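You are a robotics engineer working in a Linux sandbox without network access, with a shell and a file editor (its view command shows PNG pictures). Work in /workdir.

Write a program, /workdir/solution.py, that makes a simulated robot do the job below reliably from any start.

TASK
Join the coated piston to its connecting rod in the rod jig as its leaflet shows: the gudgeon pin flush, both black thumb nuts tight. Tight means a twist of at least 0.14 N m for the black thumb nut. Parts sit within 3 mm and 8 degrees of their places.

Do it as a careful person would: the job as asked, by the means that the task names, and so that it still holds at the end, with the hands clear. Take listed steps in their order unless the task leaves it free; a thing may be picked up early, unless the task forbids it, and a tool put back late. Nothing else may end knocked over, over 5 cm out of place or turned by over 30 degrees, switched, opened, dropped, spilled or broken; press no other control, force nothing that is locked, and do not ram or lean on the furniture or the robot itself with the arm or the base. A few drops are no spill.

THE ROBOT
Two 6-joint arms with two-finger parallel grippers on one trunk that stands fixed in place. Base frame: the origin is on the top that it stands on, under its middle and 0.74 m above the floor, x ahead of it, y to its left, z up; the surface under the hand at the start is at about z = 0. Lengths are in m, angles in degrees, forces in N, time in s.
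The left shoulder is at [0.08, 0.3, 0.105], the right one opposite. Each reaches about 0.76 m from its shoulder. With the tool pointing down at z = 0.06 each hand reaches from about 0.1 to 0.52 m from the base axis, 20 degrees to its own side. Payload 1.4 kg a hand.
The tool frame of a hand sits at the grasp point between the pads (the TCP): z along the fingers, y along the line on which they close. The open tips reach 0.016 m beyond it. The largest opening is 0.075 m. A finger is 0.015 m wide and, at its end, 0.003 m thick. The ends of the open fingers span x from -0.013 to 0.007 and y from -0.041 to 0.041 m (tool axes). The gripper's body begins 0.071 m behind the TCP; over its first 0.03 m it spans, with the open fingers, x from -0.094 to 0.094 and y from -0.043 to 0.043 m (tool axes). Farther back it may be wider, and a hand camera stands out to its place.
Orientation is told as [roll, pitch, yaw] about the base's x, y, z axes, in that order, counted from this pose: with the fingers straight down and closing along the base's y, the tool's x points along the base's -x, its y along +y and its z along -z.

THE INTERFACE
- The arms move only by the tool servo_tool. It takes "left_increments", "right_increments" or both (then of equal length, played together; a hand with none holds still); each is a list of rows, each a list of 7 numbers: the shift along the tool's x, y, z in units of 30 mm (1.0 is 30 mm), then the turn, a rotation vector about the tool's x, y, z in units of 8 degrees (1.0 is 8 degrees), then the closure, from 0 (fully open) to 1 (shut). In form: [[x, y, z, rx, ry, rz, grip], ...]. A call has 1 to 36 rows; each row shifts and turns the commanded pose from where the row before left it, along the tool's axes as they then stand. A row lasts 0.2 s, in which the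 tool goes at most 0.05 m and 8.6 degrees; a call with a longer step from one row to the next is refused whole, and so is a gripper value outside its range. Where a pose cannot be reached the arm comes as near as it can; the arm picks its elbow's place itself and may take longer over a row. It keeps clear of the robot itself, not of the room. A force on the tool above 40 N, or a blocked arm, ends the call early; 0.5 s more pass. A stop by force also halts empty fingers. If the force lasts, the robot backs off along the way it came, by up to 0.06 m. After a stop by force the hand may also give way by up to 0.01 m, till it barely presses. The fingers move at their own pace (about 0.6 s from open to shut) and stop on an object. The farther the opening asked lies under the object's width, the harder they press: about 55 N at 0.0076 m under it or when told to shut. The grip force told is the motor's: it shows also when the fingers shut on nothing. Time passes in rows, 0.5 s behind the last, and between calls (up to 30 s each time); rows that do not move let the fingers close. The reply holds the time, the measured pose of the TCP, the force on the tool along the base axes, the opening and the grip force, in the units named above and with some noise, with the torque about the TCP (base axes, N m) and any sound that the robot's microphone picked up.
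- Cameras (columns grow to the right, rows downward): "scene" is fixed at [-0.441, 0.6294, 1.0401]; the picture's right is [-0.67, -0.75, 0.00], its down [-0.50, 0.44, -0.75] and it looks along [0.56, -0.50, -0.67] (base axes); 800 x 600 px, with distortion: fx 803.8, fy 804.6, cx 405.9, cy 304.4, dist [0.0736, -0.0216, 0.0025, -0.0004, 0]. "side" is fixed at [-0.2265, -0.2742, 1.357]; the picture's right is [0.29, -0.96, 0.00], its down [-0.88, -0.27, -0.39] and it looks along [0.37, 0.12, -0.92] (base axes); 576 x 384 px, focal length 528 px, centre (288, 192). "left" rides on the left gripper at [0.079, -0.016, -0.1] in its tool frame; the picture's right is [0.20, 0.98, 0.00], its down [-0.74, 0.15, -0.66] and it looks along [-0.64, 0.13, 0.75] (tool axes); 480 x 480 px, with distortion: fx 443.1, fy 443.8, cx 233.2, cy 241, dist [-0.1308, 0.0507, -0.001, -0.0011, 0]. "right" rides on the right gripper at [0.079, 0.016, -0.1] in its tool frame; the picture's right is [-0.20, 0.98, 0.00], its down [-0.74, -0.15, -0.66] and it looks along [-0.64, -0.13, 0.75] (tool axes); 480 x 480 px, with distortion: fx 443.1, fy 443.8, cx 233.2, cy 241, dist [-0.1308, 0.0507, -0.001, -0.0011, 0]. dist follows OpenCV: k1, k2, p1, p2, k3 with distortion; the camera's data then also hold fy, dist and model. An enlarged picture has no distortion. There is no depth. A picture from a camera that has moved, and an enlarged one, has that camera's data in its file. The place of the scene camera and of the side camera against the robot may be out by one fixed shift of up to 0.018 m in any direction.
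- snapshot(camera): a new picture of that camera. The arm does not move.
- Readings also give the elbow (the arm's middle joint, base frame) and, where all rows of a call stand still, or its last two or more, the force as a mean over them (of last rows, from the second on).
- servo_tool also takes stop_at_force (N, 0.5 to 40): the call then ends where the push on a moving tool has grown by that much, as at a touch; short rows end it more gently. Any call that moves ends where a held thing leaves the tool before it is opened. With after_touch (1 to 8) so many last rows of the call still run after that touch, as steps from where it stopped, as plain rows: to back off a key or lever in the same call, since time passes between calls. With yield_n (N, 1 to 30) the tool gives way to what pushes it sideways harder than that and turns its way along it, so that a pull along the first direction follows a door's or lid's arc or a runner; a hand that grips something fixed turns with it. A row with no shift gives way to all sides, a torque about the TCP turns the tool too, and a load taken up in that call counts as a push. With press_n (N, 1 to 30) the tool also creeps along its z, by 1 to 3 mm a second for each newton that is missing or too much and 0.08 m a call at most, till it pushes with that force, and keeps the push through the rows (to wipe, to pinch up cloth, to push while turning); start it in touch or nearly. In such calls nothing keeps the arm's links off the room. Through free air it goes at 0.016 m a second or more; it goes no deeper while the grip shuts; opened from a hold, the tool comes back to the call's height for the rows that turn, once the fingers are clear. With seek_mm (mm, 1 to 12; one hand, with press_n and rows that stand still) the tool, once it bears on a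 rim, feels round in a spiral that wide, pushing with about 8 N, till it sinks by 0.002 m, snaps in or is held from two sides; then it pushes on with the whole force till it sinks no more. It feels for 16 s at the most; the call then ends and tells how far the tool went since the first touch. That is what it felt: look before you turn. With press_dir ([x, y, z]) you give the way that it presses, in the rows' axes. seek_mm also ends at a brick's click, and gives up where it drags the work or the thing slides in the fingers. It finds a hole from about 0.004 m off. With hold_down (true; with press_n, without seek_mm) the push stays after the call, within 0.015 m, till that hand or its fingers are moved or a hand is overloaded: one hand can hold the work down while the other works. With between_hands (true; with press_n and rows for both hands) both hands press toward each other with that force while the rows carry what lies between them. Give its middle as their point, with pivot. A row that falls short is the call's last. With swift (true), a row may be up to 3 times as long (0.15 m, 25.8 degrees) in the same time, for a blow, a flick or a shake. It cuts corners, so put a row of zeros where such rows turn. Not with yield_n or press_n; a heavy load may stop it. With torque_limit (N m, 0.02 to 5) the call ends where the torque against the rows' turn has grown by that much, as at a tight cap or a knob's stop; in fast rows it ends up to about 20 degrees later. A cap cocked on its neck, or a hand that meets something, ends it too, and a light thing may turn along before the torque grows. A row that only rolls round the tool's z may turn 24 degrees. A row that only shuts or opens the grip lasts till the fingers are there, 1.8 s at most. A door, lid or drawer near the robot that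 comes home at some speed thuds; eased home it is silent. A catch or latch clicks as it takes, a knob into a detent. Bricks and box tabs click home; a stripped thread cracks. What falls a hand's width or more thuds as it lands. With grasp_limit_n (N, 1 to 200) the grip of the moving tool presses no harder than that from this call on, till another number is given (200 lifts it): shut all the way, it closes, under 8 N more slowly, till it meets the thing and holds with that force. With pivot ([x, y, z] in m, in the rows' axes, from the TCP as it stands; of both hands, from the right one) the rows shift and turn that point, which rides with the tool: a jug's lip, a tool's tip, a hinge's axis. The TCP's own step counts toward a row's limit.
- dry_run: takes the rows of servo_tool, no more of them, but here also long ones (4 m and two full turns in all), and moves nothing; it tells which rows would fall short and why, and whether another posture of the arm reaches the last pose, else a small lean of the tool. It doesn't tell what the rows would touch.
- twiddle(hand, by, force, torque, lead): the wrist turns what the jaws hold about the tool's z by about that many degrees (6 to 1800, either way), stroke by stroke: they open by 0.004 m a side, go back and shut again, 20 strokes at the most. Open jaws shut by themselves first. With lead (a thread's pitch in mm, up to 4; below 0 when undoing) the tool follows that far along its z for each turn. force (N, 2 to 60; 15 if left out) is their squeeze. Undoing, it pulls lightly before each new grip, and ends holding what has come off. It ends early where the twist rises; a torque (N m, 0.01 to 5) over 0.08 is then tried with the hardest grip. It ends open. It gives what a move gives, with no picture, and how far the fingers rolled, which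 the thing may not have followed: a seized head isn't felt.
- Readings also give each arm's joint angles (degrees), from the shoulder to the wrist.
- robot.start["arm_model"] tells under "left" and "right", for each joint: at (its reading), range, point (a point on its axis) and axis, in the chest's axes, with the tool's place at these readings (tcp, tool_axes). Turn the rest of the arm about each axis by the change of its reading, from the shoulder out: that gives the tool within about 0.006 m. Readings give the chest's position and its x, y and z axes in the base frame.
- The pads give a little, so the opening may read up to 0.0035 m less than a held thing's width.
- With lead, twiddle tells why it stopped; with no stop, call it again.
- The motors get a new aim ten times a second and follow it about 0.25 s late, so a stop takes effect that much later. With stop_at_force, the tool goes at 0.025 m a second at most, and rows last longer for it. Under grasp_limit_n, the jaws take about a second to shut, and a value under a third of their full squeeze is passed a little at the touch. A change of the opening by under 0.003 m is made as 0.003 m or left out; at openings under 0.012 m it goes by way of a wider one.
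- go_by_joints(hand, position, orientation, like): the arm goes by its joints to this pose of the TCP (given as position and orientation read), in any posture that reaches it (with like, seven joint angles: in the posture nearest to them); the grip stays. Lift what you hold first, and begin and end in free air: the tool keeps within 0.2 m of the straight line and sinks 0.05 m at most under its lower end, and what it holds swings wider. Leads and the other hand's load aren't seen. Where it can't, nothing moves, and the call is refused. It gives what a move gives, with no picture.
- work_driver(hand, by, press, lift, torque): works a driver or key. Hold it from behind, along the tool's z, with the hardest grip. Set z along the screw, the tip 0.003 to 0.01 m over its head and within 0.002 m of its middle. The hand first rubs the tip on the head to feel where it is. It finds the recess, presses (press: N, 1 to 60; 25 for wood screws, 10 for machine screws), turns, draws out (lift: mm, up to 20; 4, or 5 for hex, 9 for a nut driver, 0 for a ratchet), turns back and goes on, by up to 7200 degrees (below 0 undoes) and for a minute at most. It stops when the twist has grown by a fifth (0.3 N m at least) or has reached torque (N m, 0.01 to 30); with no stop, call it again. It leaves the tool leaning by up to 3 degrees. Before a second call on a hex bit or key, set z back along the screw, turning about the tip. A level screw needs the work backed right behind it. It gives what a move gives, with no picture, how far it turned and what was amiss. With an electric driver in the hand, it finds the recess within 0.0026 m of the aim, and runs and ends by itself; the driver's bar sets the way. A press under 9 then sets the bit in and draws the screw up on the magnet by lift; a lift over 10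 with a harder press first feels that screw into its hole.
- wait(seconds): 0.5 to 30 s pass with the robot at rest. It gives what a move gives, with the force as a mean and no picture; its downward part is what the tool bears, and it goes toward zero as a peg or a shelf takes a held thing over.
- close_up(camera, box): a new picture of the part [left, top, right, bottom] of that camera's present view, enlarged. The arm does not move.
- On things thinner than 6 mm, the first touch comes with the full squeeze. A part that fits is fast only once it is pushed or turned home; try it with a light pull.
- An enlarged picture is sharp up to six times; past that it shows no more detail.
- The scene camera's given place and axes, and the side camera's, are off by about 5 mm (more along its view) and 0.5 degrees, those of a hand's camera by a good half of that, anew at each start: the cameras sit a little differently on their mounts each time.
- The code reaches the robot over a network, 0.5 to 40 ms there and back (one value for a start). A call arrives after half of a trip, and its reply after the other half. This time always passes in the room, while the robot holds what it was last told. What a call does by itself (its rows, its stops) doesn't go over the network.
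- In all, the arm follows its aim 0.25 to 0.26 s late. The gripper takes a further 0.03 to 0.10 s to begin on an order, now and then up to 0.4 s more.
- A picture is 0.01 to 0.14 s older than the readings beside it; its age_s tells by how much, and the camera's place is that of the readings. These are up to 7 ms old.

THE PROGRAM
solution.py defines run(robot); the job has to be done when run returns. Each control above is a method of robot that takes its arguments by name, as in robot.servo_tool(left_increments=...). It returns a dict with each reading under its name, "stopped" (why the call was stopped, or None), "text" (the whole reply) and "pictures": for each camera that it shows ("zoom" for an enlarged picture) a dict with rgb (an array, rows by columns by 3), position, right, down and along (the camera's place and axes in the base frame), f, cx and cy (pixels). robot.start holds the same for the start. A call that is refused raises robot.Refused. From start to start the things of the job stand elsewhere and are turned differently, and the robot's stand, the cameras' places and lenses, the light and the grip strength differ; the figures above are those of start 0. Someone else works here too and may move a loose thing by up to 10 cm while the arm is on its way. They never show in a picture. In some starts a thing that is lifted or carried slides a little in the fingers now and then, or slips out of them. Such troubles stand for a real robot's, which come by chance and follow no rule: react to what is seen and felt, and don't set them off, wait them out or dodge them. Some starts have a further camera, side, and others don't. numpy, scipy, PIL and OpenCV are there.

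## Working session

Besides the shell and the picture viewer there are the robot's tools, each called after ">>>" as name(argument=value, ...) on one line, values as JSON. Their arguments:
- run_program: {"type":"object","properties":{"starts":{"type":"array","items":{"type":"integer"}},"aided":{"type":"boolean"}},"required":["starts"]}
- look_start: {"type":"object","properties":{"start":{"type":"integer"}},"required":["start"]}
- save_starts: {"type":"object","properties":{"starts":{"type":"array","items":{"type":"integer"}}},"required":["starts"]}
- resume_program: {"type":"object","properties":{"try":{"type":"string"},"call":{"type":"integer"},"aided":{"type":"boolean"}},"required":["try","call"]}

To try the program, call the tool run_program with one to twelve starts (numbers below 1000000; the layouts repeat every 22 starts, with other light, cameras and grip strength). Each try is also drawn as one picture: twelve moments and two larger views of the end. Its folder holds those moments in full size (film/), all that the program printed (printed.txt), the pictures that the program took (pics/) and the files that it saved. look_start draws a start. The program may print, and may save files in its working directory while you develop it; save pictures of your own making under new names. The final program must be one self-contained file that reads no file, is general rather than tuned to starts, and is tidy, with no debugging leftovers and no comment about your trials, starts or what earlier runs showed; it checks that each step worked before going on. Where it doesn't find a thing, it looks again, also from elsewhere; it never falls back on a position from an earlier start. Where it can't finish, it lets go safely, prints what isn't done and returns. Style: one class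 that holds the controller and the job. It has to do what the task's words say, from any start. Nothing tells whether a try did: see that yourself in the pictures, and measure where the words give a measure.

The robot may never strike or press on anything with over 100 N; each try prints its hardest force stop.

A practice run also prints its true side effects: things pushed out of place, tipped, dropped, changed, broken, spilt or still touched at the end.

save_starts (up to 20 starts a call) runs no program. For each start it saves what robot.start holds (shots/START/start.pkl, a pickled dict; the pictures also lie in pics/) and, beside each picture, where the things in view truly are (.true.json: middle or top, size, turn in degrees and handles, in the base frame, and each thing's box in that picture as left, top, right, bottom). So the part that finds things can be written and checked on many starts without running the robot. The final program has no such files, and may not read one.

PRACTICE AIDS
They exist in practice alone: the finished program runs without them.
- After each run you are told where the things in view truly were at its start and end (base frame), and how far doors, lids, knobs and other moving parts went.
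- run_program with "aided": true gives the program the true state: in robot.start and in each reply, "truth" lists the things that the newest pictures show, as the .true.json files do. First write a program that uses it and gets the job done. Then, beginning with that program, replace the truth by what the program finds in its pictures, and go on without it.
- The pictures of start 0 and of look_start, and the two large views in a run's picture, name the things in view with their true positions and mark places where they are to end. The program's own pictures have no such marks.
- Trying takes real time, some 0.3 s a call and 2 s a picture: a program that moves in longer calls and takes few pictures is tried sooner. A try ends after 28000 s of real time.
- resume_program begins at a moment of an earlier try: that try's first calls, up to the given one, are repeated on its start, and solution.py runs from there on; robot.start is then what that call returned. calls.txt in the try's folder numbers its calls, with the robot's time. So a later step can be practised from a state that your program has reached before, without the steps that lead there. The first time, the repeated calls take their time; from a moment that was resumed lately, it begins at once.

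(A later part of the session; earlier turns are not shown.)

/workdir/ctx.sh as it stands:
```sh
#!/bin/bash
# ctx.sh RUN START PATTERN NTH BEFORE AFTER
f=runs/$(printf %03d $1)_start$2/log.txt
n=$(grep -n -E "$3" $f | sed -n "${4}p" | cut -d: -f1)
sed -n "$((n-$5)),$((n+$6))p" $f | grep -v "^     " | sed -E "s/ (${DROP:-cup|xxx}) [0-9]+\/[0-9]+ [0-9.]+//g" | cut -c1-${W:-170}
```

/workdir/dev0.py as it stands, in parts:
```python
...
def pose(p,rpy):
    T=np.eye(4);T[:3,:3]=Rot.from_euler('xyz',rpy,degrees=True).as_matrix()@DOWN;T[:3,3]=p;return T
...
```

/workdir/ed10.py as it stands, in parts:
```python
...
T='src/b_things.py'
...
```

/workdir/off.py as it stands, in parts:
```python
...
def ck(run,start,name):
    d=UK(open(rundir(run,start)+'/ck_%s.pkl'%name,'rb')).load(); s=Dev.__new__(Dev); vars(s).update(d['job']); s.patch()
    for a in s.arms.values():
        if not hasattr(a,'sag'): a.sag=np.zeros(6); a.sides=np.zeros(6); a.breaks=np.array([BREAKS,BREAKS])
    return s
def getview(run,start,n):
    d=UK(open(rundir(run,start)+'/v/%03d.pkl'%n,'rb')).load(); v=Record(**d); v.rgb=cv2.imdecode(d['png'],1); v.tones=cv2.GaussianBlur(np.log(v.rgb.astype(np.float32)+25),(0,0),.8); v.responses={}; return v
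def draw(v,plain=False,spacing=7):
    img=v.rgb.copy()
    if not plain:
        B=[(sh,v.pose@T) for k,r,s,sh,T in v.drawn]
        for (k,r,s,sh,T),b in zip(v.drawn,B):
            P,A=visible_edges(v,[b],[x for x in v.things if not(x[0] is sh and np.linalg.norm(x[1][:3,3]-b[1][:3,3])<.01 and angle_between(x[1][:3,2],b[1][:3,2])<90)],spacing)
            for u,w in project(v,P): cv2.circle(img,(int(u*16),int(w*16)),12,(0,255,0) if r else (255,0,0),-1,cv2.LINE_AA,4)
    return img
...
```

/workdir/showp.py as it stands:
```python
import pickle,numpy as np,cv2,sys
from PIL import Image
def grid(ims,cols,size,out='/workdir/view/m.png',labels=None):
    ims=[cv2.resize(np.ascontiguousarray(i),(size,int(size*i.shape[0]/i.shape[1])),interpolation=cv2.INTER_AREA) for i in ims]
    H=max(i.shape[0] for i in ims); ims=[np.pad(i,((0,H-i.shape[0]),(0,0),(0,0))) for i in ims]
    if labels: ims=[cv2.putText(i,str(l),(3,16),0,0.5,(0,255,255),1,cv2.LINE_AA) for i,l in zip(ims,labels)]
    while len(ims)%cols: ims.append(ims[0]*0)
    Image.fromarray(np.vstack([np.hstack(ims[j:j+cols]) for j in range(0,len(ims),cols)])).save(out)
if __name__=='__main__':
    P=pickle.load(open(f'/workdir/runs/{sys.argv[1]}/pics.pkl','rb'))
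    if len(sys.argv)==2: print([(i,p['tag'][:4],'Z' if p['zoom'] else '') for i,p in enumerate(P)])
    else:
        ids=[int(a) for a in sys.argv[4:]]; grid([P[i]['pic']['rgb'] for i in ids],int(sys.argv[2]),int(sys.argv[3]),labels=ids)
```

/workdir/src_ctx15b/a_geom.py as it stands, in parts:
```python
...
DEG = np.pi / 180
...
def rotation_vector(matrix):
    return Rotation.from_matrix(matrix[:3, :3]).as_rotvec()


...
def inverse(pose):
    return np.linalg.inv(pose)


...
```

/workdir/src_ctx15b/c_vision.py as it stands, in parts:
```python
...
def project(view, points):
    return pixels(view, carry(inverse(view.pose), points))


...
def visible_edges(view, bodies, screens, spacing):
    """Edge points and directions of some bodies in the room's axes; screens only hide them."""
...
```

View /workdir/view/m.png

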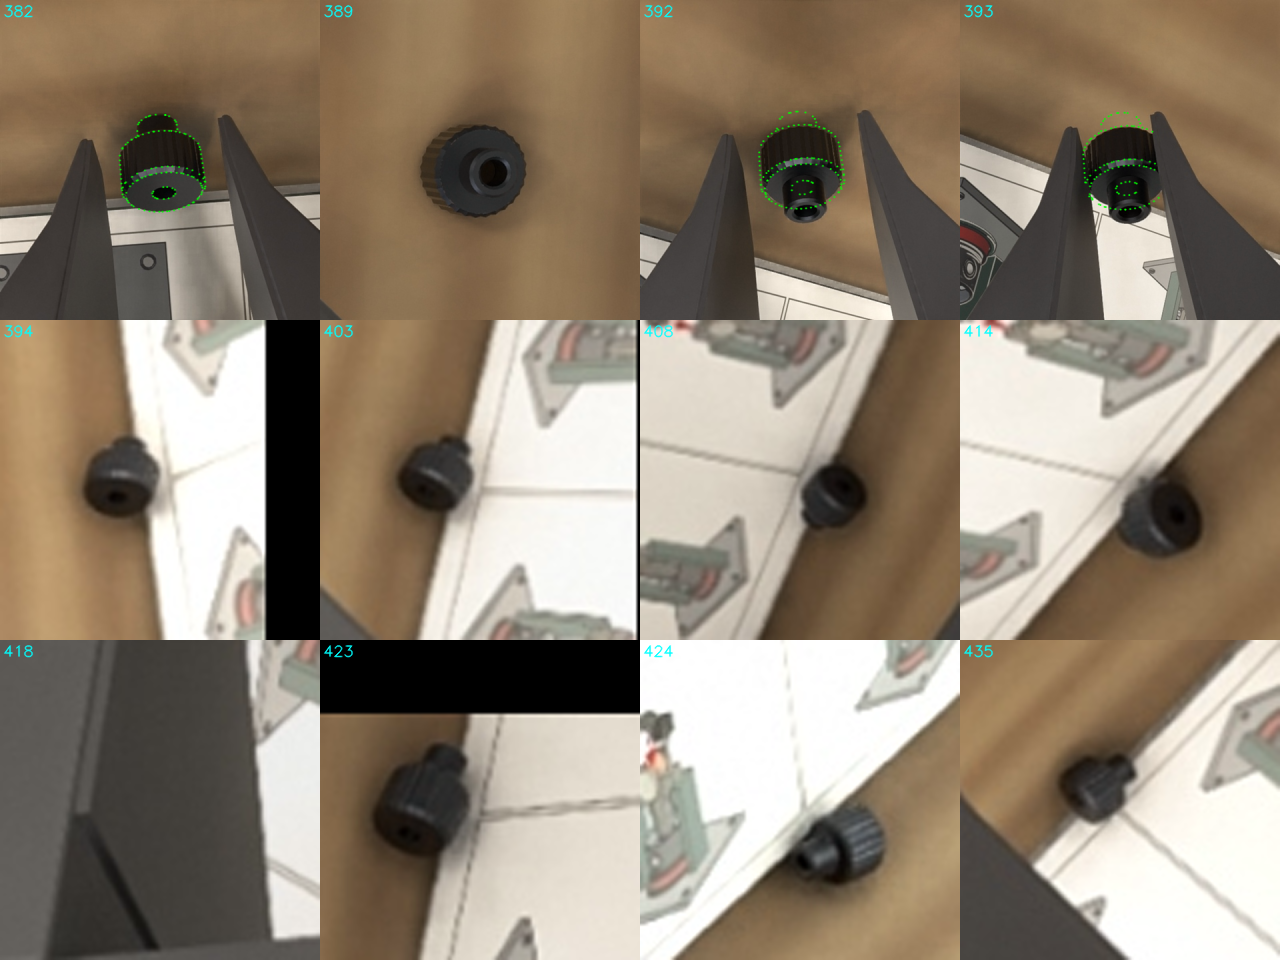

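```bash
cd /workdir; cat > t133.py <<'EOF'
from off import *
j=ck(43,1048,'rod'); ims=[];lab=[]
for n in (166,167,168,170,171,172):
    v=getview(43,1048,n); img=draw(v)
    for u,w in project(v,visible_edges(v,[j.room['tray']],[],7)[0]): cv2.circle(img,(int(u),int(w)),1,(0,0,255),-1)
    ims.append(img); lab.append(str(n))
grid(ims,3,420,labels=lab)
print((inverse(j.jig.pose)@j.room['tray'][1]).round(3))
for r,s in ((37,1026),(33,58),(34,80),(32,36)):
    j=ck(r,s,'rod'); T=inverse(j.jig.pose)@j.room['tray'][1]; print(s,(T[:3,3]*1e3).round(),(rotation_vector(T)/DEG).round(1))
EOF
python t133.py
```

```text
[[ 1.   -0.   -0.   -0.08]
 [ 0.    1.    0.   -0.2 ]
 [ 0.   -0.    1.    0.  ]
 [ 0.    0.    0.    1.  ]]
1026 [ -80. -201.    0.] [-0.  -0.3  0.1]Traceback (most recent call last):
  File "/workdir/t133.py", line 10, in <module>
    j=ck(r,s,'rod'); T=inverse(j.jig.pose)@j.room['tray'][1]; print(s,(T[:3,3]*1e3).round(),(rotation_vector(T)/DEG).round(1))
                                           ~~~~~~^^^^^^^^
KeyError: 'tray'
```

View /workdir/view/m.png

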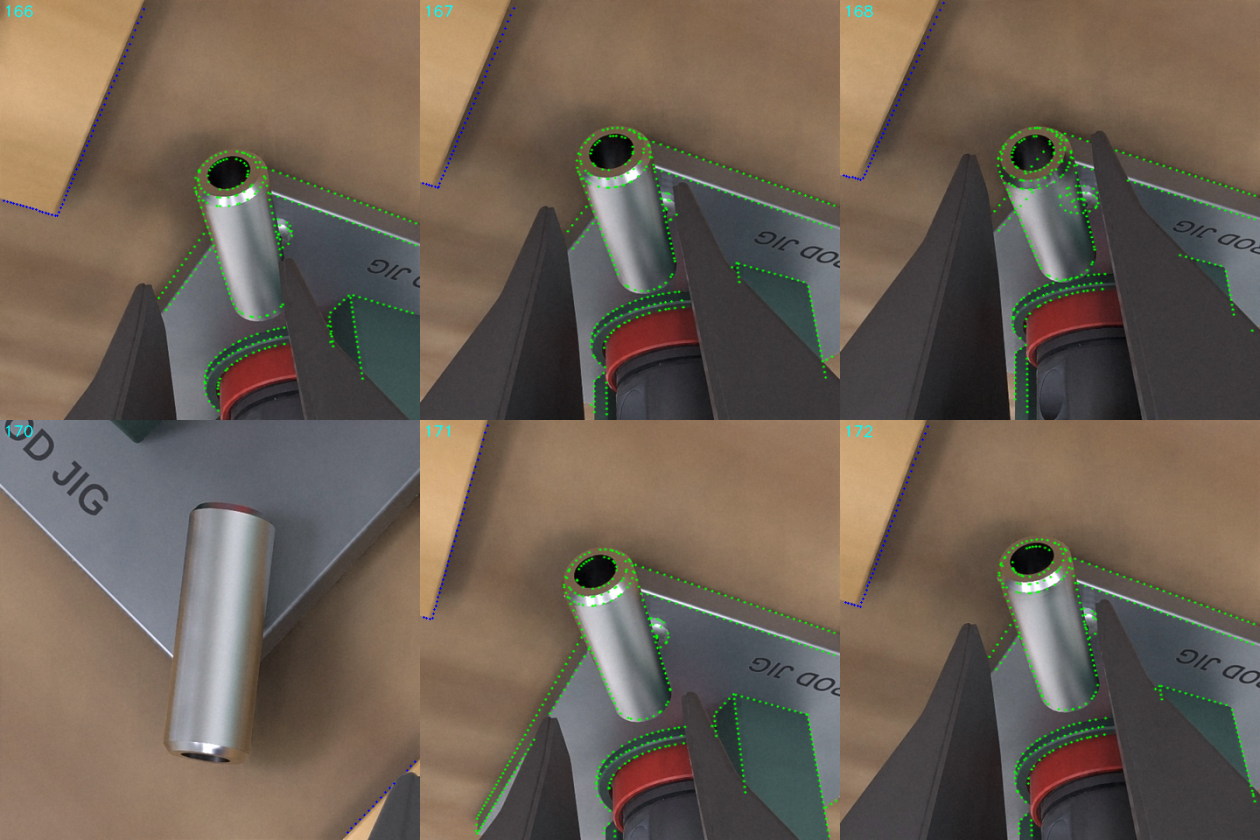

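```bash
cd /workdir; sed -n 95,187p src/c_find.py; DROP='cup|jig' W=150 ./ctx.sh 43 1048 "TROUBLE the gudgeon pin did not go" 1 58 8 | grep -v "settle True"
```

```text
    for _, pose, shrink in sorted(slid, key=lambda each: -each[0])[:keep]:
        reaches = (5 * shrink, 4 * shrink, 2 + shrink, 3)
        result = fit([view], [(shape, pose)], screens, frame(carry(pose, shape.middle)), slack, reaches, spacing=2 + shrink)
        result.pose = result.move @ pose
        fits.append(result)
    return sorted(fits, key=lambda each: -each.score)


def imagined_view(eye, point, size):
    """The view that a camera would have of what lies round a point."""
    return Record(pose=frame(eye, axes_along(point - eye)), focal=np.full(2, 480 * np.linalg.norm(point - eye) / size),
                  centre=np.full(2, 240), size=np.full(2, 480), screens=[])


def blur(view, bodies, screens, point, limit=LEANING):
    """The covariance that even the best fit of some bodies to a view is left with, as their meshes are not exact."""
    scale, sight = pixels_per_metre(view, point), point - view.pose[:3, 3]
    points, along = visible_edges(view, bodies, screens, 3 * MM * scale)
    radius, gloss = max((shape.radius, shape.gloss) for shape, _ in bodies)
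    effects = edge_jacobian(view, frame(point), points, edge_pixels(view, points, along)[1]) / (gloss * EDGE_ERROR * scale)
    depth = np.r_[sight, 0, 0, 0] * (0.15 if radius >= JIG.radius else 0.4) * gloss * MM / radius
    return np.linalg.inv(effects.T @ effects + np.diag(1 / limit ** 2)) + np.outer(depth, depth)


def locate(view, shape, pose, screens, prior, slack, rng):
    """Fits a shape whose pose has a covariance, starting from as many guesses as some slack calls for."""
    pivot = frame(carry(pose, shape.middle))
    scale = pixels_per_metre(view, pivot[:3, 3])
    shift, turn = slack[:3].max(), np.linalg.norm(slack[3:]) * shape.radius
    starts = [np.eye(4)]
    if max(shift, turn) * scale > 3:
        twists = [np.zeros(6), *rng.multivariate_normal(np.zeros(6), prior, int(min(turn * scale, 40)))]
        poses = [pivot @ twist_pose(twist) @ inverse(pivot) @ pose for twist in twists]
        starts += [each.pose @ inverse(pose) for each in search(view, shape, poses, screens, 2 * slack, 3 * shift, 4)[:2]]
    fits = [fit([view], [(shape, pose)], screens, pivot, prior, (7, 4, 3), start, 4) for start in starts]
    return max(fits, key=lambda each: each.score - 0.002 * each.twist @ np.linalg.solve(prior, each.twist))


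def colour_match(view, likeness, shape, pose, known):
    """Of a shape in a view: the share that shows, how much it has a colour, and how much its surroundings have."""
    inside = silhouette(view, [(shape, pose)])
    around = widened(inside, 5 * MM * pixels_per_metre(view, carry(pose, shape.middle))) & ~widened(inside, 1.5)
    spots = project(view, carry(pose, shape.points))
    framed = ((spots > 0) & (spots < view.size)).all(1).mean()
    shown = inside & ~known
    return (framed * shown.sum() / (inside.sum() + 1), likeness[shown].sum() / (shown.sum() + 1),
            likeness[around & ~known].sum() / (around.sum() + 1))


def lying_poses(kind, rests, spot):
    """The poses, unlike each other, that a part can have at a spot of the table."""
    poses = []
    for rest in rests:
        spins = np.isclose((rest @ KINDS[kind].alike @ inverse(rest))[:, 2, 2], 1).sum()
        poses += [on_table(SHAPES[kind], turned(EZ, yaw) @ rest, spot) for yaw in range(0, 360 // spins, 15)]
    return poses


def lowered(eye, shape, pose, floor=0.0):
    """Slides a part along the line from an eye till it touches a floor."""
    ray = carry(pose, shape.middle) - eye
    return frame(ray / ray[2] * (floor - carry(pose, shape.points)[:, 2].min())) @ pose


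def quest_for(kind, manner):
    """How a kind of part is sought: as it usually lies, or in any turn, at a first look or again. Gives the turns and
    their slack, and the score and the share of the part that have to show."""
    score, shown = dict(usual=(0.5, 0.7), thorough=(0.5, 0.9), again=(LEAST_SCORE, 0.7))[manner]
    if manner == 'usual':
        return Record(rests=KINDS[kind].rests, slack=KINDS[kind].slack, score=score, shown=shown)
    return Record(rests=KINDS[kind].rests + KINDS[kind].rare, slack=LEANING, score=score, shown=shown)


def part_fit(view, kind, poses, slack, reach, keep):
    """The best fit of a kind of part to a prepared view, with how much of it shows and how its colour agrees.

    Between the usual and the rare turns, the one wins that accounts for more edges."""
    shape, likeness, bests = SHAPES[kind], view.colours[KINDS[kind].colour], []
    for usual in (True, False):
        fits = search(view, shape, [pose for pose in poses if lies_as_usual(kind, pose) == usual], [], slack, reach, keep)
        for result in fits:
            result.shown, result.colour, result.around = colour_match(view, likeness, shape, result.pose, view.known)
            result.merit = result.score * np.sqrt(result.shown) * (result.colour - result.around + 0.3) * (0.8 + 0.2 * usual)
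        bests += sorted(fits, key=lambda each: each.merit)[-1:]
    return max(bests, key=lambda each: each.merit * each.count * (1 - 0.28 / max(each.score, 0.3)))


def standing_out(view, scale):
    """How much each pixel differs in brightness from those about 15 mm round it."""
    light = cv2.resize(view.rgb.mean(2).astype(np.uint8), None, fx=500 / scale, fy=500 / scale, interpolation=cv2.INTER_AREA)
    usual = cv2.resize(cv2.medianBlur(light, 17), view.rgb.shape[1::-1])
    differs = ramp(np.abs(hues(view)[..., 2] - np.log(usual + 8.0)), 0.06, 0.16).astype(np.float32)
    return cv2.morphologyEx(differs, cv2.MORPH_CLOSE, np.ones((int(scale * 4 * MM) | 1,) * 2))
  #214 l [-0.14 -49.86 -0.30 | 0.04 -0.75  0.31]  pis 68/167 0.2 pin 65/167 1.5
  #215 r [ 0.05 -44.68  0.09 | 0.19 -0.71  0.30]  pis 59/147 0.1 !rod 39/70 0.4 pin 77/180 1.0
  #216 l [ 0.05 -44.96 -0.21 |-0.10 -0.77  0.32]  pis 69/170 0.4 pin 74/75 11.4
 through
  settle False 1 4.0 -> [-0.03  3.66 -0.01 |-0.00  0.73 -0.29] F [-0.6, -0.6, -2.2]
  SHOVE [ 0.42 -0.02 -0.1  -0.47  1.57 -0.01] left [ 0.09 -0.92 -0.02 | 0.02  0.05 -0.10] F [1.9, 0.3, -2.9]
  #217 r [ 0.03 -39.37 -0.21 |-0.06 -0.10  1.28]  pis 56/148 0.8 rod 52/70 0.7 pin 80/172 0.2
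  #218 l [ 0.04 -39.30 -0.25 |-0.08 -0.10  1.30]  pis 67/177 0.3 pin 73/62 2.1
  settle False 1 4.1 -> [ 0.04  3.48  0.09 | 0.08 -0.55 -0.34] F [-1.4, -0.2, -1.7]
  SHOVE [ 0.41 -0.02 -0.1  -0.51  1.56 -0.  ] left [-0.53 -1.39  0.32 |-0.28  0.28 -0.19] F [-0.7, 0.5, -2.2]
  #219 r [ 0.27 -33.71 -0.21 | 0.25 -0.36  0.47]  pis 59/164 0.3 rod 56/69 1.6 pin 78/168 0.2
  #220 l [ 0.26 -33.70 -0.28 | 0.19 -0.36  0.38]  pis 67/185 0.1 pin 71/50 3.3
  #221 r [ 0.29 -31.81 -0.33 | 0.11 -0.09  0.49]  pis 60/174 0.6 rod 59/74 1.1 pin 79/169 0.2
  #222 l [ 0.27 -31.90 -0.32 | 0.08 -0.09  0.35]  pis 66/188 0.3 pin 71/45 1.4
  settle False 8 4.0 -> [-0.17  2.88  0.83 |-0.37 -0.54 -0.01] F [2.1, -1.4, -1.2]
  #223 r [ 0.69 -31.40 -0.91 | 0.53  0.50  0.41]  pis 59/181 0.5 rod 69/72 2.0 pin 79/167 0.3
  #224 l [ 0.68 -31.77 -0.69 | 0.66  0.50  0.21]  pis 68/180 0.8 pin 73/46 0.6
  settle False 6 4.1 -> [-0.53  3.71  0.89 | 0.27 -0.24 -0.16] F [0.9, -3.1, 0.5]
  SHOVE [ 0.42 -0.02 -0.12 -0.58  1.55 -0.  ] left [-0.74  3.75  0.34 | 0.69  0.38  0.24] F [-0.9, -1.4, -1.1]
  settle False 8 2.2 -> [-0.40  2.20  0.79 | 0.54  0.10  0.24] F [-1.1, 1.2, -1.9]
  #225 r [ 0.23 -34.78 -0.44 |-0.48 -0.03 -0.92]  pis 56/159 1.4 rod 71/82 1.3 pin 79/167 0.2
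  #226 l [ 0.23 -34.10 -0.52 |-0.37 -0.08 -0.96]  pis 68/172 1.1 pin 73/50 1.8
  settle False 1 4.1 -> [-0.32  4.07  0.40 | 0.34  0.34  0.59] F [-0.4, 1.6, -2.3]
  SHOVE [ 0.83 -0.04 -0.23 -1.13  3.11 -0.  ] left [-0.21  0.63  0.47 | 0.06  0.18  0.11] F [1.3, -0.3, -2.0]
  #227 r [ 0.48 -31.05 -0.62 |-0.04 -0.28  0.13]  pis 60/180 1.1 rod 74/76 0.7 pin 79/176 0.2
  #228 l [ 0.44 -31.74 -0.52 |-0.13 -0.26 -0.13]  pis 67/187 1.2 pin 71/45 0.8
  settle False 1 4.1 -> [-0.63  4.34  0.40 | 0.08  0.26  0.19] F [2.0, 0.4, -1.4]
  SHOVE [ 0.83 -0.05 -0.23 -1.16  3.1  -0.  ] left [-0.20  3.65  0.31 | 0.23  0.20  0.20] F [0.6, -1.6, -0.5]
  settle False 8 2.3 -> [-0.38  0.69  1.36 | 0.20  0.36  0.25] F [1.4, 0.7, 0.0]
  #229 r [ 0.63 -34.15 -0.41 |-0.20 -0.35 -0.05]  pis 57/183 0.7 rod 71/74 0.8 pin 79/169 0.2
  #230 l [ 0.68 -33.93 -0.60 |-0.40 -0.32 -0.29]  pis 67/180 0.8 pin 71/51 1.3
  settle False 2 4.3 -> [-0.14  4.21  1.39 | 0.30  0.35  0.39] F [4.2, 0.9, 1.1]
  SHOVE [ 1.25 -0.07 -0.34 -1.68  4.66  0.  ] left [ 1.06  1.50  0.64 | 0.30  0.17 -0.03] F [1.1, -1.1, -2.1]
  #231 r [ 0.18 -31.66 -0.33 |-0.33 -0.25 -0.54]  pis 54/188 1.0 rod 73/79 1.4 pin 79/169 0.1
  #232 l [ 0.14 -31.70 -0.49 |-0.53 -0.20 -0.42]  pis 66/179 0.5 pin 69/47 1.4
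  settle False 1 4.0 -> [-0.05  4.21  0.75 | 0.61  0.23  0.43] F [3.2, -0.6, -1.7]
  SHOVE [ 1.24 -0.07 -0.35 -1.75  4.65 -0.01] left [-0.07  3.59  0.26 | 0.71 -0.06  0.33] F [1.1, -0.5, -0.1]
  settle False 8 2.2 -> [-0.72 -0.45  0.23 |-0.02 -0.66  0.16] F [1.8, 0.0, -0.8]
  #233 r [ 0.29 -33.32 -0.91 | 0.09  0.71 -0.72]  pis 58/183 0.7 rod 73/73 1.0 pin 80/168 0.2
  #234 l [ 0.28 -33.51 -0.61 | 0.37  0.70 -0.67]  pis 66/173 1.0 pin 75/49 1.1
  settle False 8 4.2 -> [-1.58  2.47  0.44 | 0.71 -0.21 -0.03] F [2.1, -3.2, 0.0]
  #235 r [ 0.42 -31.54 -1.35 |-0.42  0.00  1.01]  pis 57/188 0.6 rod 70/73 0.6 pin 78/168 0.6
  #236 l [ 0.44 -31.90 -0.99 |-0.16  0.06  0.66]  pis 68/181 0.6 pin 73/46 1.3
  settle False 1 4.2 -> [-1.04  4.89  0.99 | 0.23 -0.27 -0.15] F [0.8, -0.5, -0.3]
  SHOVE [ 1.66 -0.09 -0.47 -2.34  6.21  0.01] left [-0.44  3.98  0.43 | 0.72 -0.01  0.51] F [0.3, -3.0, -2.3]
  settle False 8 1.5 -> [-0.78 -0.53  0.07 |-0.18 -0.20  0.10] F [0.2, 0.3, -2.4]
  #237 r [ 0.92 -32.09 -0.79 | 0.41  0.23 -0.73]  pis 56/191 0.7 rod 72/72 1.0 pin 77/169 0.3
  #238 l [ 0.95 -31.90 -0.83 | 0.43  0.22 -0.51]  pis 67/181 0.5 pin 71/46 0.2
  settle False 8 4.0 -> [ 0.16  2.95  0.42 | 0.04 -0.06  0.14] F [-1.8, -2.8, -0.7]
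  #239 r [ 0.85 -31.36 -1.29 | 0.06 -0.01 -0.42]  pis 53/183 0.8 rod 73/72 0.5 pin 77/167 0.4
  #240 l [ 0.89 -31.93 -0.92 | 0.32 -0.02 -0.43]  pis 68/175 0.5 pin 72/46 0.5
  settle False 5 4.2 -> [-0.91  3.79  0.86 | 0.11  0.28  0.22] F [0.7, -2.6, -0.7]
  SHOVE [ 2.08 -0.12 -0.61 -3.03  7.77 -0.02] left [-0.65  3.70  0.47 | 0.43  0.07  0.37] F [-1.4, -1.6, -1.6]
  settle False 8 3.1 -> [-0.21  1.26  1.51 | 0.65 -0.25  0.49] F [2.3, 0.5, -1.5]
  #241 r [ 0.17 -34.16 -0.52 |-0.57  0.40  0.13]  pis 53/172 1.8 rod 75/76 0.7 pin 80/168 0.1
  #242 l [ 0.20 -32.96 -0.87 |-0.59  0.36 -0.06]  pis 69/190 1.5 pin 72/49 0.9
TROUBLE the gudgeon pin did not go home
REGROUP gudgeon pin
  #243 r [-41.71 -66.54 17.29 |14.04 29.72 -50.66]  pin 75/183 0.3
  grip right 22.0 -> 22.1 0.1
  #244 r [-42.97 -67.28 -24.17 |13.64 27.96 -50.40]  !pin* 31/114 28.4
TROUBLE in regroup 7, in empty_hands
    self.lay_down(hand)
    ~~~~~~~~~~~~~^^^^^^
```

```bash
cd /workdir && cat > t134.py <<'EOF'
from off import *
for name in ('rod','gudgeon_pin'):
    j=ck(43,1048,name)
    for k,p in j.placed.items():
        T=inverse(j.jig.pose@p.place)@p.pose; print(name,k,(T[:3,3]*1e3).round(2),(rotation_vector(T)/DEG).round(2))
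EOF
python t134.py; DROP='cup|jig' W=150 ./ctx.sh 43 1048 "TROUBLE the gudgeon pin did not go" 2 60 0 | grep "#" | cut -c1-110 | awk 'NR%2==0'; grep -n "^PICK rod" -A0 runs/043_start1048/log.txt | cut -c1-100;  DROP='cup|jig' W=150 ./ctx.sh 43 1048 "STEP rod" 1 12 0; python off.py 43 3 420 1048:165,213,214,240,241,242
```

```text
rod jig [-0.  0.  0.] [0. 0. 0.]
rod cup [0.18 0.02 0.03] [ 0.02  0.04 -0.14]
rod piston [-0.38  0.49 -0.24] [ 0.   -0.13  1.7 ]
rod rod [0.56 0.41 0.06] [-0.04  0.2  -0.02]
gudgeon_pin jig [-0.  0.  0.] [0. 0. 0.]
gudgeon_pin cup [0.1  0.15 0.06] [ 0.03 -0.05 -0.03]
gudgeon_pin piston [-0.05 -0.17 -0.18] [ 0.19  0.04 -1.74]
gudgeon_pin rod [ 5.08 -1.6  -0.74] [-0.88 -4.27 -1.04]
  #266 l [-0.01 49.57 -0.28 |-0.48  0.13 -0.37]  pis 57/352 0.1 pin 76/196 0.2
  #268 l [-0.76 46.78  0.05 |-0.09  1.28 -0.47]  pis 59/352 0.2 pin 75/190 0.3
  #270 l [-0.50 43.50  0.07 | 0.12  1.20 -0.12]  pis 57/374 0.5 rod 70/51 1.5 pin 74/194 2.5
  #272 l [-0.38 38.73  0.04 |-0.34  1.52 -0.74]  pis 58/388 0.4 rod 69/57 0.9 pin 72/187 0.4
  #274 l [-0.07 35.25 -0.22 |-0.60  2.12  0.81]  pis 60/375 0.6 rod 70/60 0.7 pin 77/152 1.3
  #276 l [ 0.14 31.76  0.42 |-1.46  2.42  0.31]  pis 60/398 0.3 rod 69/66 0.7 pin 76/149 0.6
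  #278 l [ 0.38 31.53  0.12 |-0.72  3.77 -0.17]  pis 61/389 0.7 rod 61/91 4.0 pin 76/159 1.4
  #280 l [ 0.05 31.98 -0.22 |-0.51 -1.91 -0.43]  pis 59/397 0.5 rod 44/52 0.9 pin 75/165 1.7
  #282 l [ 0.12 31.71 -0.49 | 0.67 -0.34 -0.11]  pis 60/427 0.5 rod 56/53 2.0 pin 77/159 1.1
  #284 l [-0.41 34.12  0.07 | 0.93 -1.03 -0.08]  pis 60/406 0.8 rod 42/62 0.3 pin 77/160 0.9
  #286 l [-0.78 31.79 -0.02 | 0.61  0.65 -1.48]  pis 61/459 0.4 rod 42/65 2.3 pin 75/159 0.8
  #288 l [-0.50 32.86 -0.89 | 0.30 -0.44  0.37]  pis 60/421 0.3 !rod 23/86 0.6 pin 78/168 0.4
  #290 l [-0.40 31.54 -0.51 |-0.76 -0.82  0.16]  pis 61/422 0.1 !rod 16/80 2.2 pin 77/168 0.8
  #292 l [-0.61 33.66  0.02 | 0.77 -0.54 -0.29]  pis 60/454 1.7 rod 48/94 0.7 pin 76/170 1.1
  #294 l [ 0.13 31.42 -0.74 |-0.06 -1.05  0.26]  pis 59/432 0.8 !rod 16/81 0.9 pin 75/172 0.9
  #296 l [-1.17 33.16 -0.19 | 1.04 -0.27  1.72]  pis 60/447 0.7 rod 50/92 1.4 pin 75/172 0.5
147:PICK rod RELAY left 17.0 at [414.02  70.03   7.85] tilts [0, 0] tcp [ 0.  12.2 30. ] z [ 0. -1. 
--
162:PICK rod rod left 17.5 at [409.26  26.9    7.15] tilts [4, 85] tcp [ 0.   10.88 89.44] z [ 0.   
  settle True 5 3.4 -> [-0.02 -0.26  0.07 |-0.54 -0.29  0.45] F [-0.6, 0.4, -2.4]
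  #158 l [-0.29 -0.02  4.80 | 0.52  0.28 -0.42]  rod 65/518 0.1
  #159 r [-0.24 -0.15  4.82 | 0.55  0.31 -0.96]  pis 56/229 0.4 rod 56/344 0.3
  settle True 2 4.0 -> [-0.46 -0.08  0.52 |-0.83 -0.31  1.05] F [1.9, -2.3, -2.5]
  #160 l [ 0.43  0.26  0.35 | 0.82  0.28 -1.01]  rod 64/507 0.1
  #161 r [ 0.72 -0.01  0.38 | 0.74  0.31 -1.60]  pis 61/234 1.2 rod 57/327 0.1
 through
  grip left 67.0 -> 67.2 0.0
  #162 l [ 1.32 -1.27  0.39 | 0.25  0.00 -0.79]  rod 66/372 3.4
  #163 r [ 1.17 -0.12  0.26 |-0.05  0.18 -1.60]  pis 58/239 1.1 rod 60/375 1.5
  #164 l [ 0.94  0.13  0.27 | 0.23  0.32 -1.55]  rod 66/359 0.2
  #165 r [ 0.94 -0.12  0.29 |-0.04  0.33 -1.72]  pis 59/241 0.6 rod 61/379 0.2
STEP rod True t 694.3 
```

View /workdir/view/m.png

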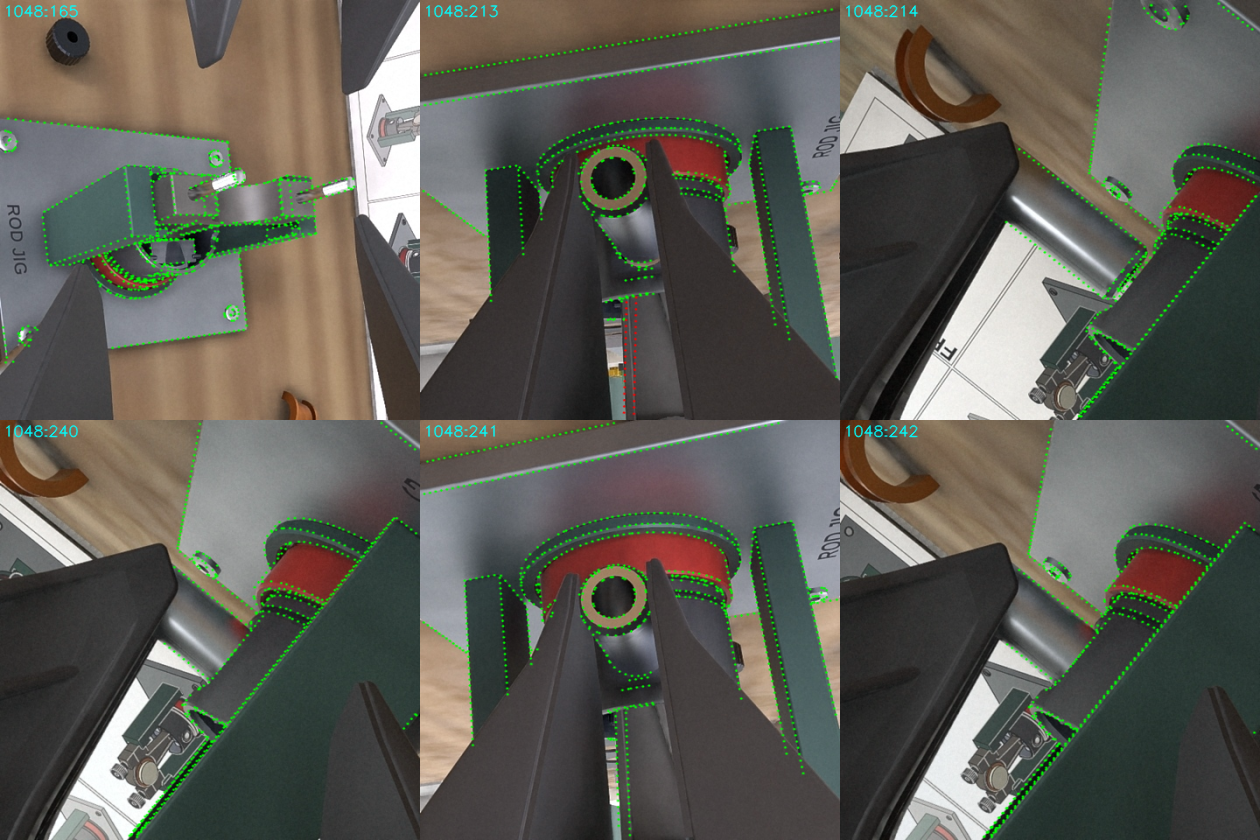

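```bash
cd /workdir && wc -l src/*.py && cat build.sh
```

```text
   200 src/a_geom.py
   128 src/b_arm.py
    77 src/b_models.py
   264 src/b_things.py
   187 src/c_find.py
   210 src/c_vision.py
   297 src/f_move.py
   283 src/g_look.py
   139 src/h_parts.py
   752 src/i_hands.py
    29 src/j_job.py
     4 src/z_run.py
  2570 total
#!/bin/bash
# usage: build.sh [dev tail file]
cd /workdir
if [ -n "$1" ]; then T="devtail.py $1"; else T=src/z_run.py; fi
cat src/a_*.py src/b_arm.py src/b_models.py src/b_things.py src/c_vision.py src/c_find.py src/[d-y]_*.py $T > solution.py; python -c "import solution"
```

```bash
cd /workdir && cat src/h_parts.py
```

```text
    # ------------------------------------------------------------ finding the parts

    def prepare(self, view):
        """Adds to a view its colours, and marks the pixels that show known things."""
        view.screens = view.screens + [(POSTS, self.jig.pose)] + self.things(self.jig)
        view.colours = colour_maps(view, self.wood[view.camera])
        view.known = silhouette(view, view.screens + [self.room['furniture'], self.room['leaflet']], 3)
        plate = silhouette(view, [(JIG, self.jig.pose)], 2) & ~view.known
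        if plate.any():
            lines, scale = np.zeros(plate.shape, np.uint8), pixels_per_metre(view, self.jig.pose[:3, 3])
            for spot in project(view, visible_edges(view, [(JIG, self.jig.pose)], [], 2)[0]):
                cv2.circle(lines, spot.round().astype(int), int(2 * MM * scale) + 1, 1, -1)
            differs = standing_out(view, scale) * (lines == 0)
            for colour in ('grey', 'black', 'white'):
                view.colours[colour][plate] *= differs[plate]
        for likeness in view.colours.values():
            likeness *= ~view.known

    def floors(self, shape, pose):
        """The heights that a part can rest on where it is: the table's, and the plate's or the tray's if it is over them."""
        floors = [0.0]
        for (support, place), height in (((JIG, self.jig.pose), PLATE), (self.room.get('tray', (TRAY, None)), TRAY_HEIGHT)):
            if place is not None:
                over = np.abs(carry(inverse(place) @ pose, shape.points)[:, :2]) < support.points[:, :2].max(0) + 3 * MM
                floors += [height * MM] * int(over.all(1).any())
        return floors

    def found(self, part, pose, eye):
        """Takes a pose for a loose part, slid along the line from an eye onto what it rests on."""
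        floors, lowest = self.floors(part.shape, pose), carry(pose, part.shape.points)[:, 2].min()
        part.pose = lowered(eye, part.shape, pose, min(floors, key=lambda floor: abs(floor - lowest)))
        self.unsettle(part, [4, 4, 0.7 if len(floors) == 1 else 3], [4, 4, 5], anew=True)

    def missing(self):
        return [part for part in self.parts if part.pose is None]

    def candidates(self, view, kind, quest):
        """Fits of a kind of part at those spots of the work area where a view shows its colour."""
        shape, fits = SHAPES[kind], []
        likeness = view.colours[KINDS[kind].colour] * silhouette(view, [(WORK_AREA, self.jig.pose)])
        for spot in blob_spots(view, likeness, shape.radius, shape.radius / 2, 5):
            fits.append(part_fit(view, kind, lying_poses(kind, quest.rests, spot), quest.slack, 0.7 * shape.radius, 2))
        return sorted((each for each in fits if each.shown > 0.6 and each.score > 0.3 and each.merit > 0.22),
                      key=lambda each: -each.merit)

    def identify(self, hand, part, quest, pose):
        """Enlarges a supposed part; tells whether it is that one. What only may be it is noted as a hunch."""
        middle = carry(pose, part.shape.middle)
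        view = self.picture(hand, middle, 2 * part.shape.radius + 0.03)
        self.prepare(view)
        best = part_fit(view, part.kind, [pose] + lying_poses(part.kind, quest.rests, middle), quest.slack, 0.012, 4)
        clear_cut = best.score > 0.57 and best.colour > best.around + 0.08
        coloured = best.score > 0.33 and best.colour > max(0.3, best.around + 0.15) and best.around < 0.3
        if best.shown < 0.5 or not (clear_cut or coloured):
            return False
        if best.score < quest.score or best.shown < quest.shown:
            self.note_hunch(hand, part, lowered(view.pose[:3, 3], part.shape, best.pose), view.pose[:3, 3])
            return False
        for kind in {other.kind for other in self.missing() if other.shape.radius > part.shape.radius}:
            rival = part_fit(view, kind, lying_poses(kind, KINDS[kind].rests, middle), KINDS[kind].slack, 0.025, 3)
            if rival.score > LEAST_SCORE and rival.colour > 0.3 and rival.merit > 0.8 * best.merit:
                if np.linalg.norm(carry(rival.pose, SHAPES[kind].middle) - middle) < 0.6 * SHAPES[kind].radius:
                    return False
        self.found(part, best.pose, view.pose[:3, 3])
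        return True

    def note_hunch(self, hand, part, pose, eye):
        hunch = Record(hand=hand, kind=part.kind, pose=pose, middle=carry(pose, part.shape.middle), eye=eye, fresh=True)
        if not any((each.hand, each.kind) == (hand, part.kind) and np.linalg.norm(each.middle - hunch.middle) < 0.02
                   for each in self.hunches):
            self.hunches.append(hunch)

    def clutter(self, hand, joints, hunch):
        """How much of a hunch a hand's camera would have mixed up with known things; its old side counts as all."""
        eye = (forward(self.arms[hand].base, joints) @ self.arms[hand].mount)[:3, 3]
        view = imagined_view(eye, hunch.middle, 0.2)
        mixed = silhouette(view, [(POSTS, self.jig.pose), *self.things(self.jig)], 8)
        old = angle_between(eye - hunch.middle, hunch.eye - hunch.middle) < 20
        return mixed[silhouette(view, [(SHAPES[hunch.kind], hunch.pose)])].mean() + old

    def follow_up(self, hand):
        """Looks again at a hand's hunches, each from another side."""
        for hunch in self.hunches:
            parts = [part for part in self.missing() if part.kind == hunch.kind]
            if parts and hunch.hand == hand and hunch.fresh:
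                hunch.fresh, options = False, self.viewpoints(hand, hunch.middle, (0.2, 0.28), (50, 90))[:60]
                if len(options) and self.travel(hand, min(options, key=lambda joints: self.clutter(hand, joints, hunch))):
                    self.take_bearings(hand)
                    self.identify(hand, parts[0], quest_for(hunch.kind, 'again'), hunch.pose)

    def examine(self, view, manner='usual'):
        """Finds those missing parts that a new view shows."""
        self.find_tray(view)
        self.prepare(view)
        for part in self.missing():
            quest = quest_for(part.kind, manner)
            likeliest = self.candidates(view, part.kind, quest)[:2]
            if any(self.identify(view.camera, part, quest, each.pose) for each in likeliest):
                self.place_view(view)
                self.prepare(view)

    def scan(self, hand, cells, manner):
        """Looks for the missing parts at some spots of the table; gives the spots that were not seen."""
        if self.missing() and len(cells):
            for view in self.scanning_views(hand, cells):
                cells = cells[~self.cells_shown(view, cells, view.screens)]
                self.examine(view, manner)
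                if manner == 'thorough':
                    self.follow_up(hand)
                if not self.missing():
                    break
        return cells

    def survey(self):
        """Finds the jig, learns both arms' errors from it and finds the parts."""
        self.find_jig()
        self.room['unseen'] = (WORK_AREA, self.jig.pose)
        cells = self.table_cells()
        for hand in HANDS:
            for view in self.calibrating_views(hand):
                cells = cells[~self.cells_shown(view, cells, view.screens)]
                self.examine(view)
            near = cells[:, 1] > (0.05 if hand == 'left' else -1)
            cells = np.r_[cells[~near], self.scan(hand, cells[near], 'usual')]
            self.park(hand)
        self.recover()

    def recover(self, spot=None):
        """Looks for the missing parts, in any turn that they can lie in: round a spot first, then all over the table."""
        self.room['unseen'] = (WORK_AREA, self.jig.pose)
        everywhere = self.table_cells()
        near = [] if spot is None else everywhere[np.linalg.norm((everywhere - spot)[:, :2], axis=1) < 0.125]
        for cells in (near, everywhere):
            for hand in HANDS if len(near) and spot[1] > 0.05 else HANDS[::-1]:
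                if self.missing() and len(cells):
                    cells = self.scan(hand, cells, 'thorough')
                    self.park(hand)
        del self.room['unseen'], self.hunches[:]
```

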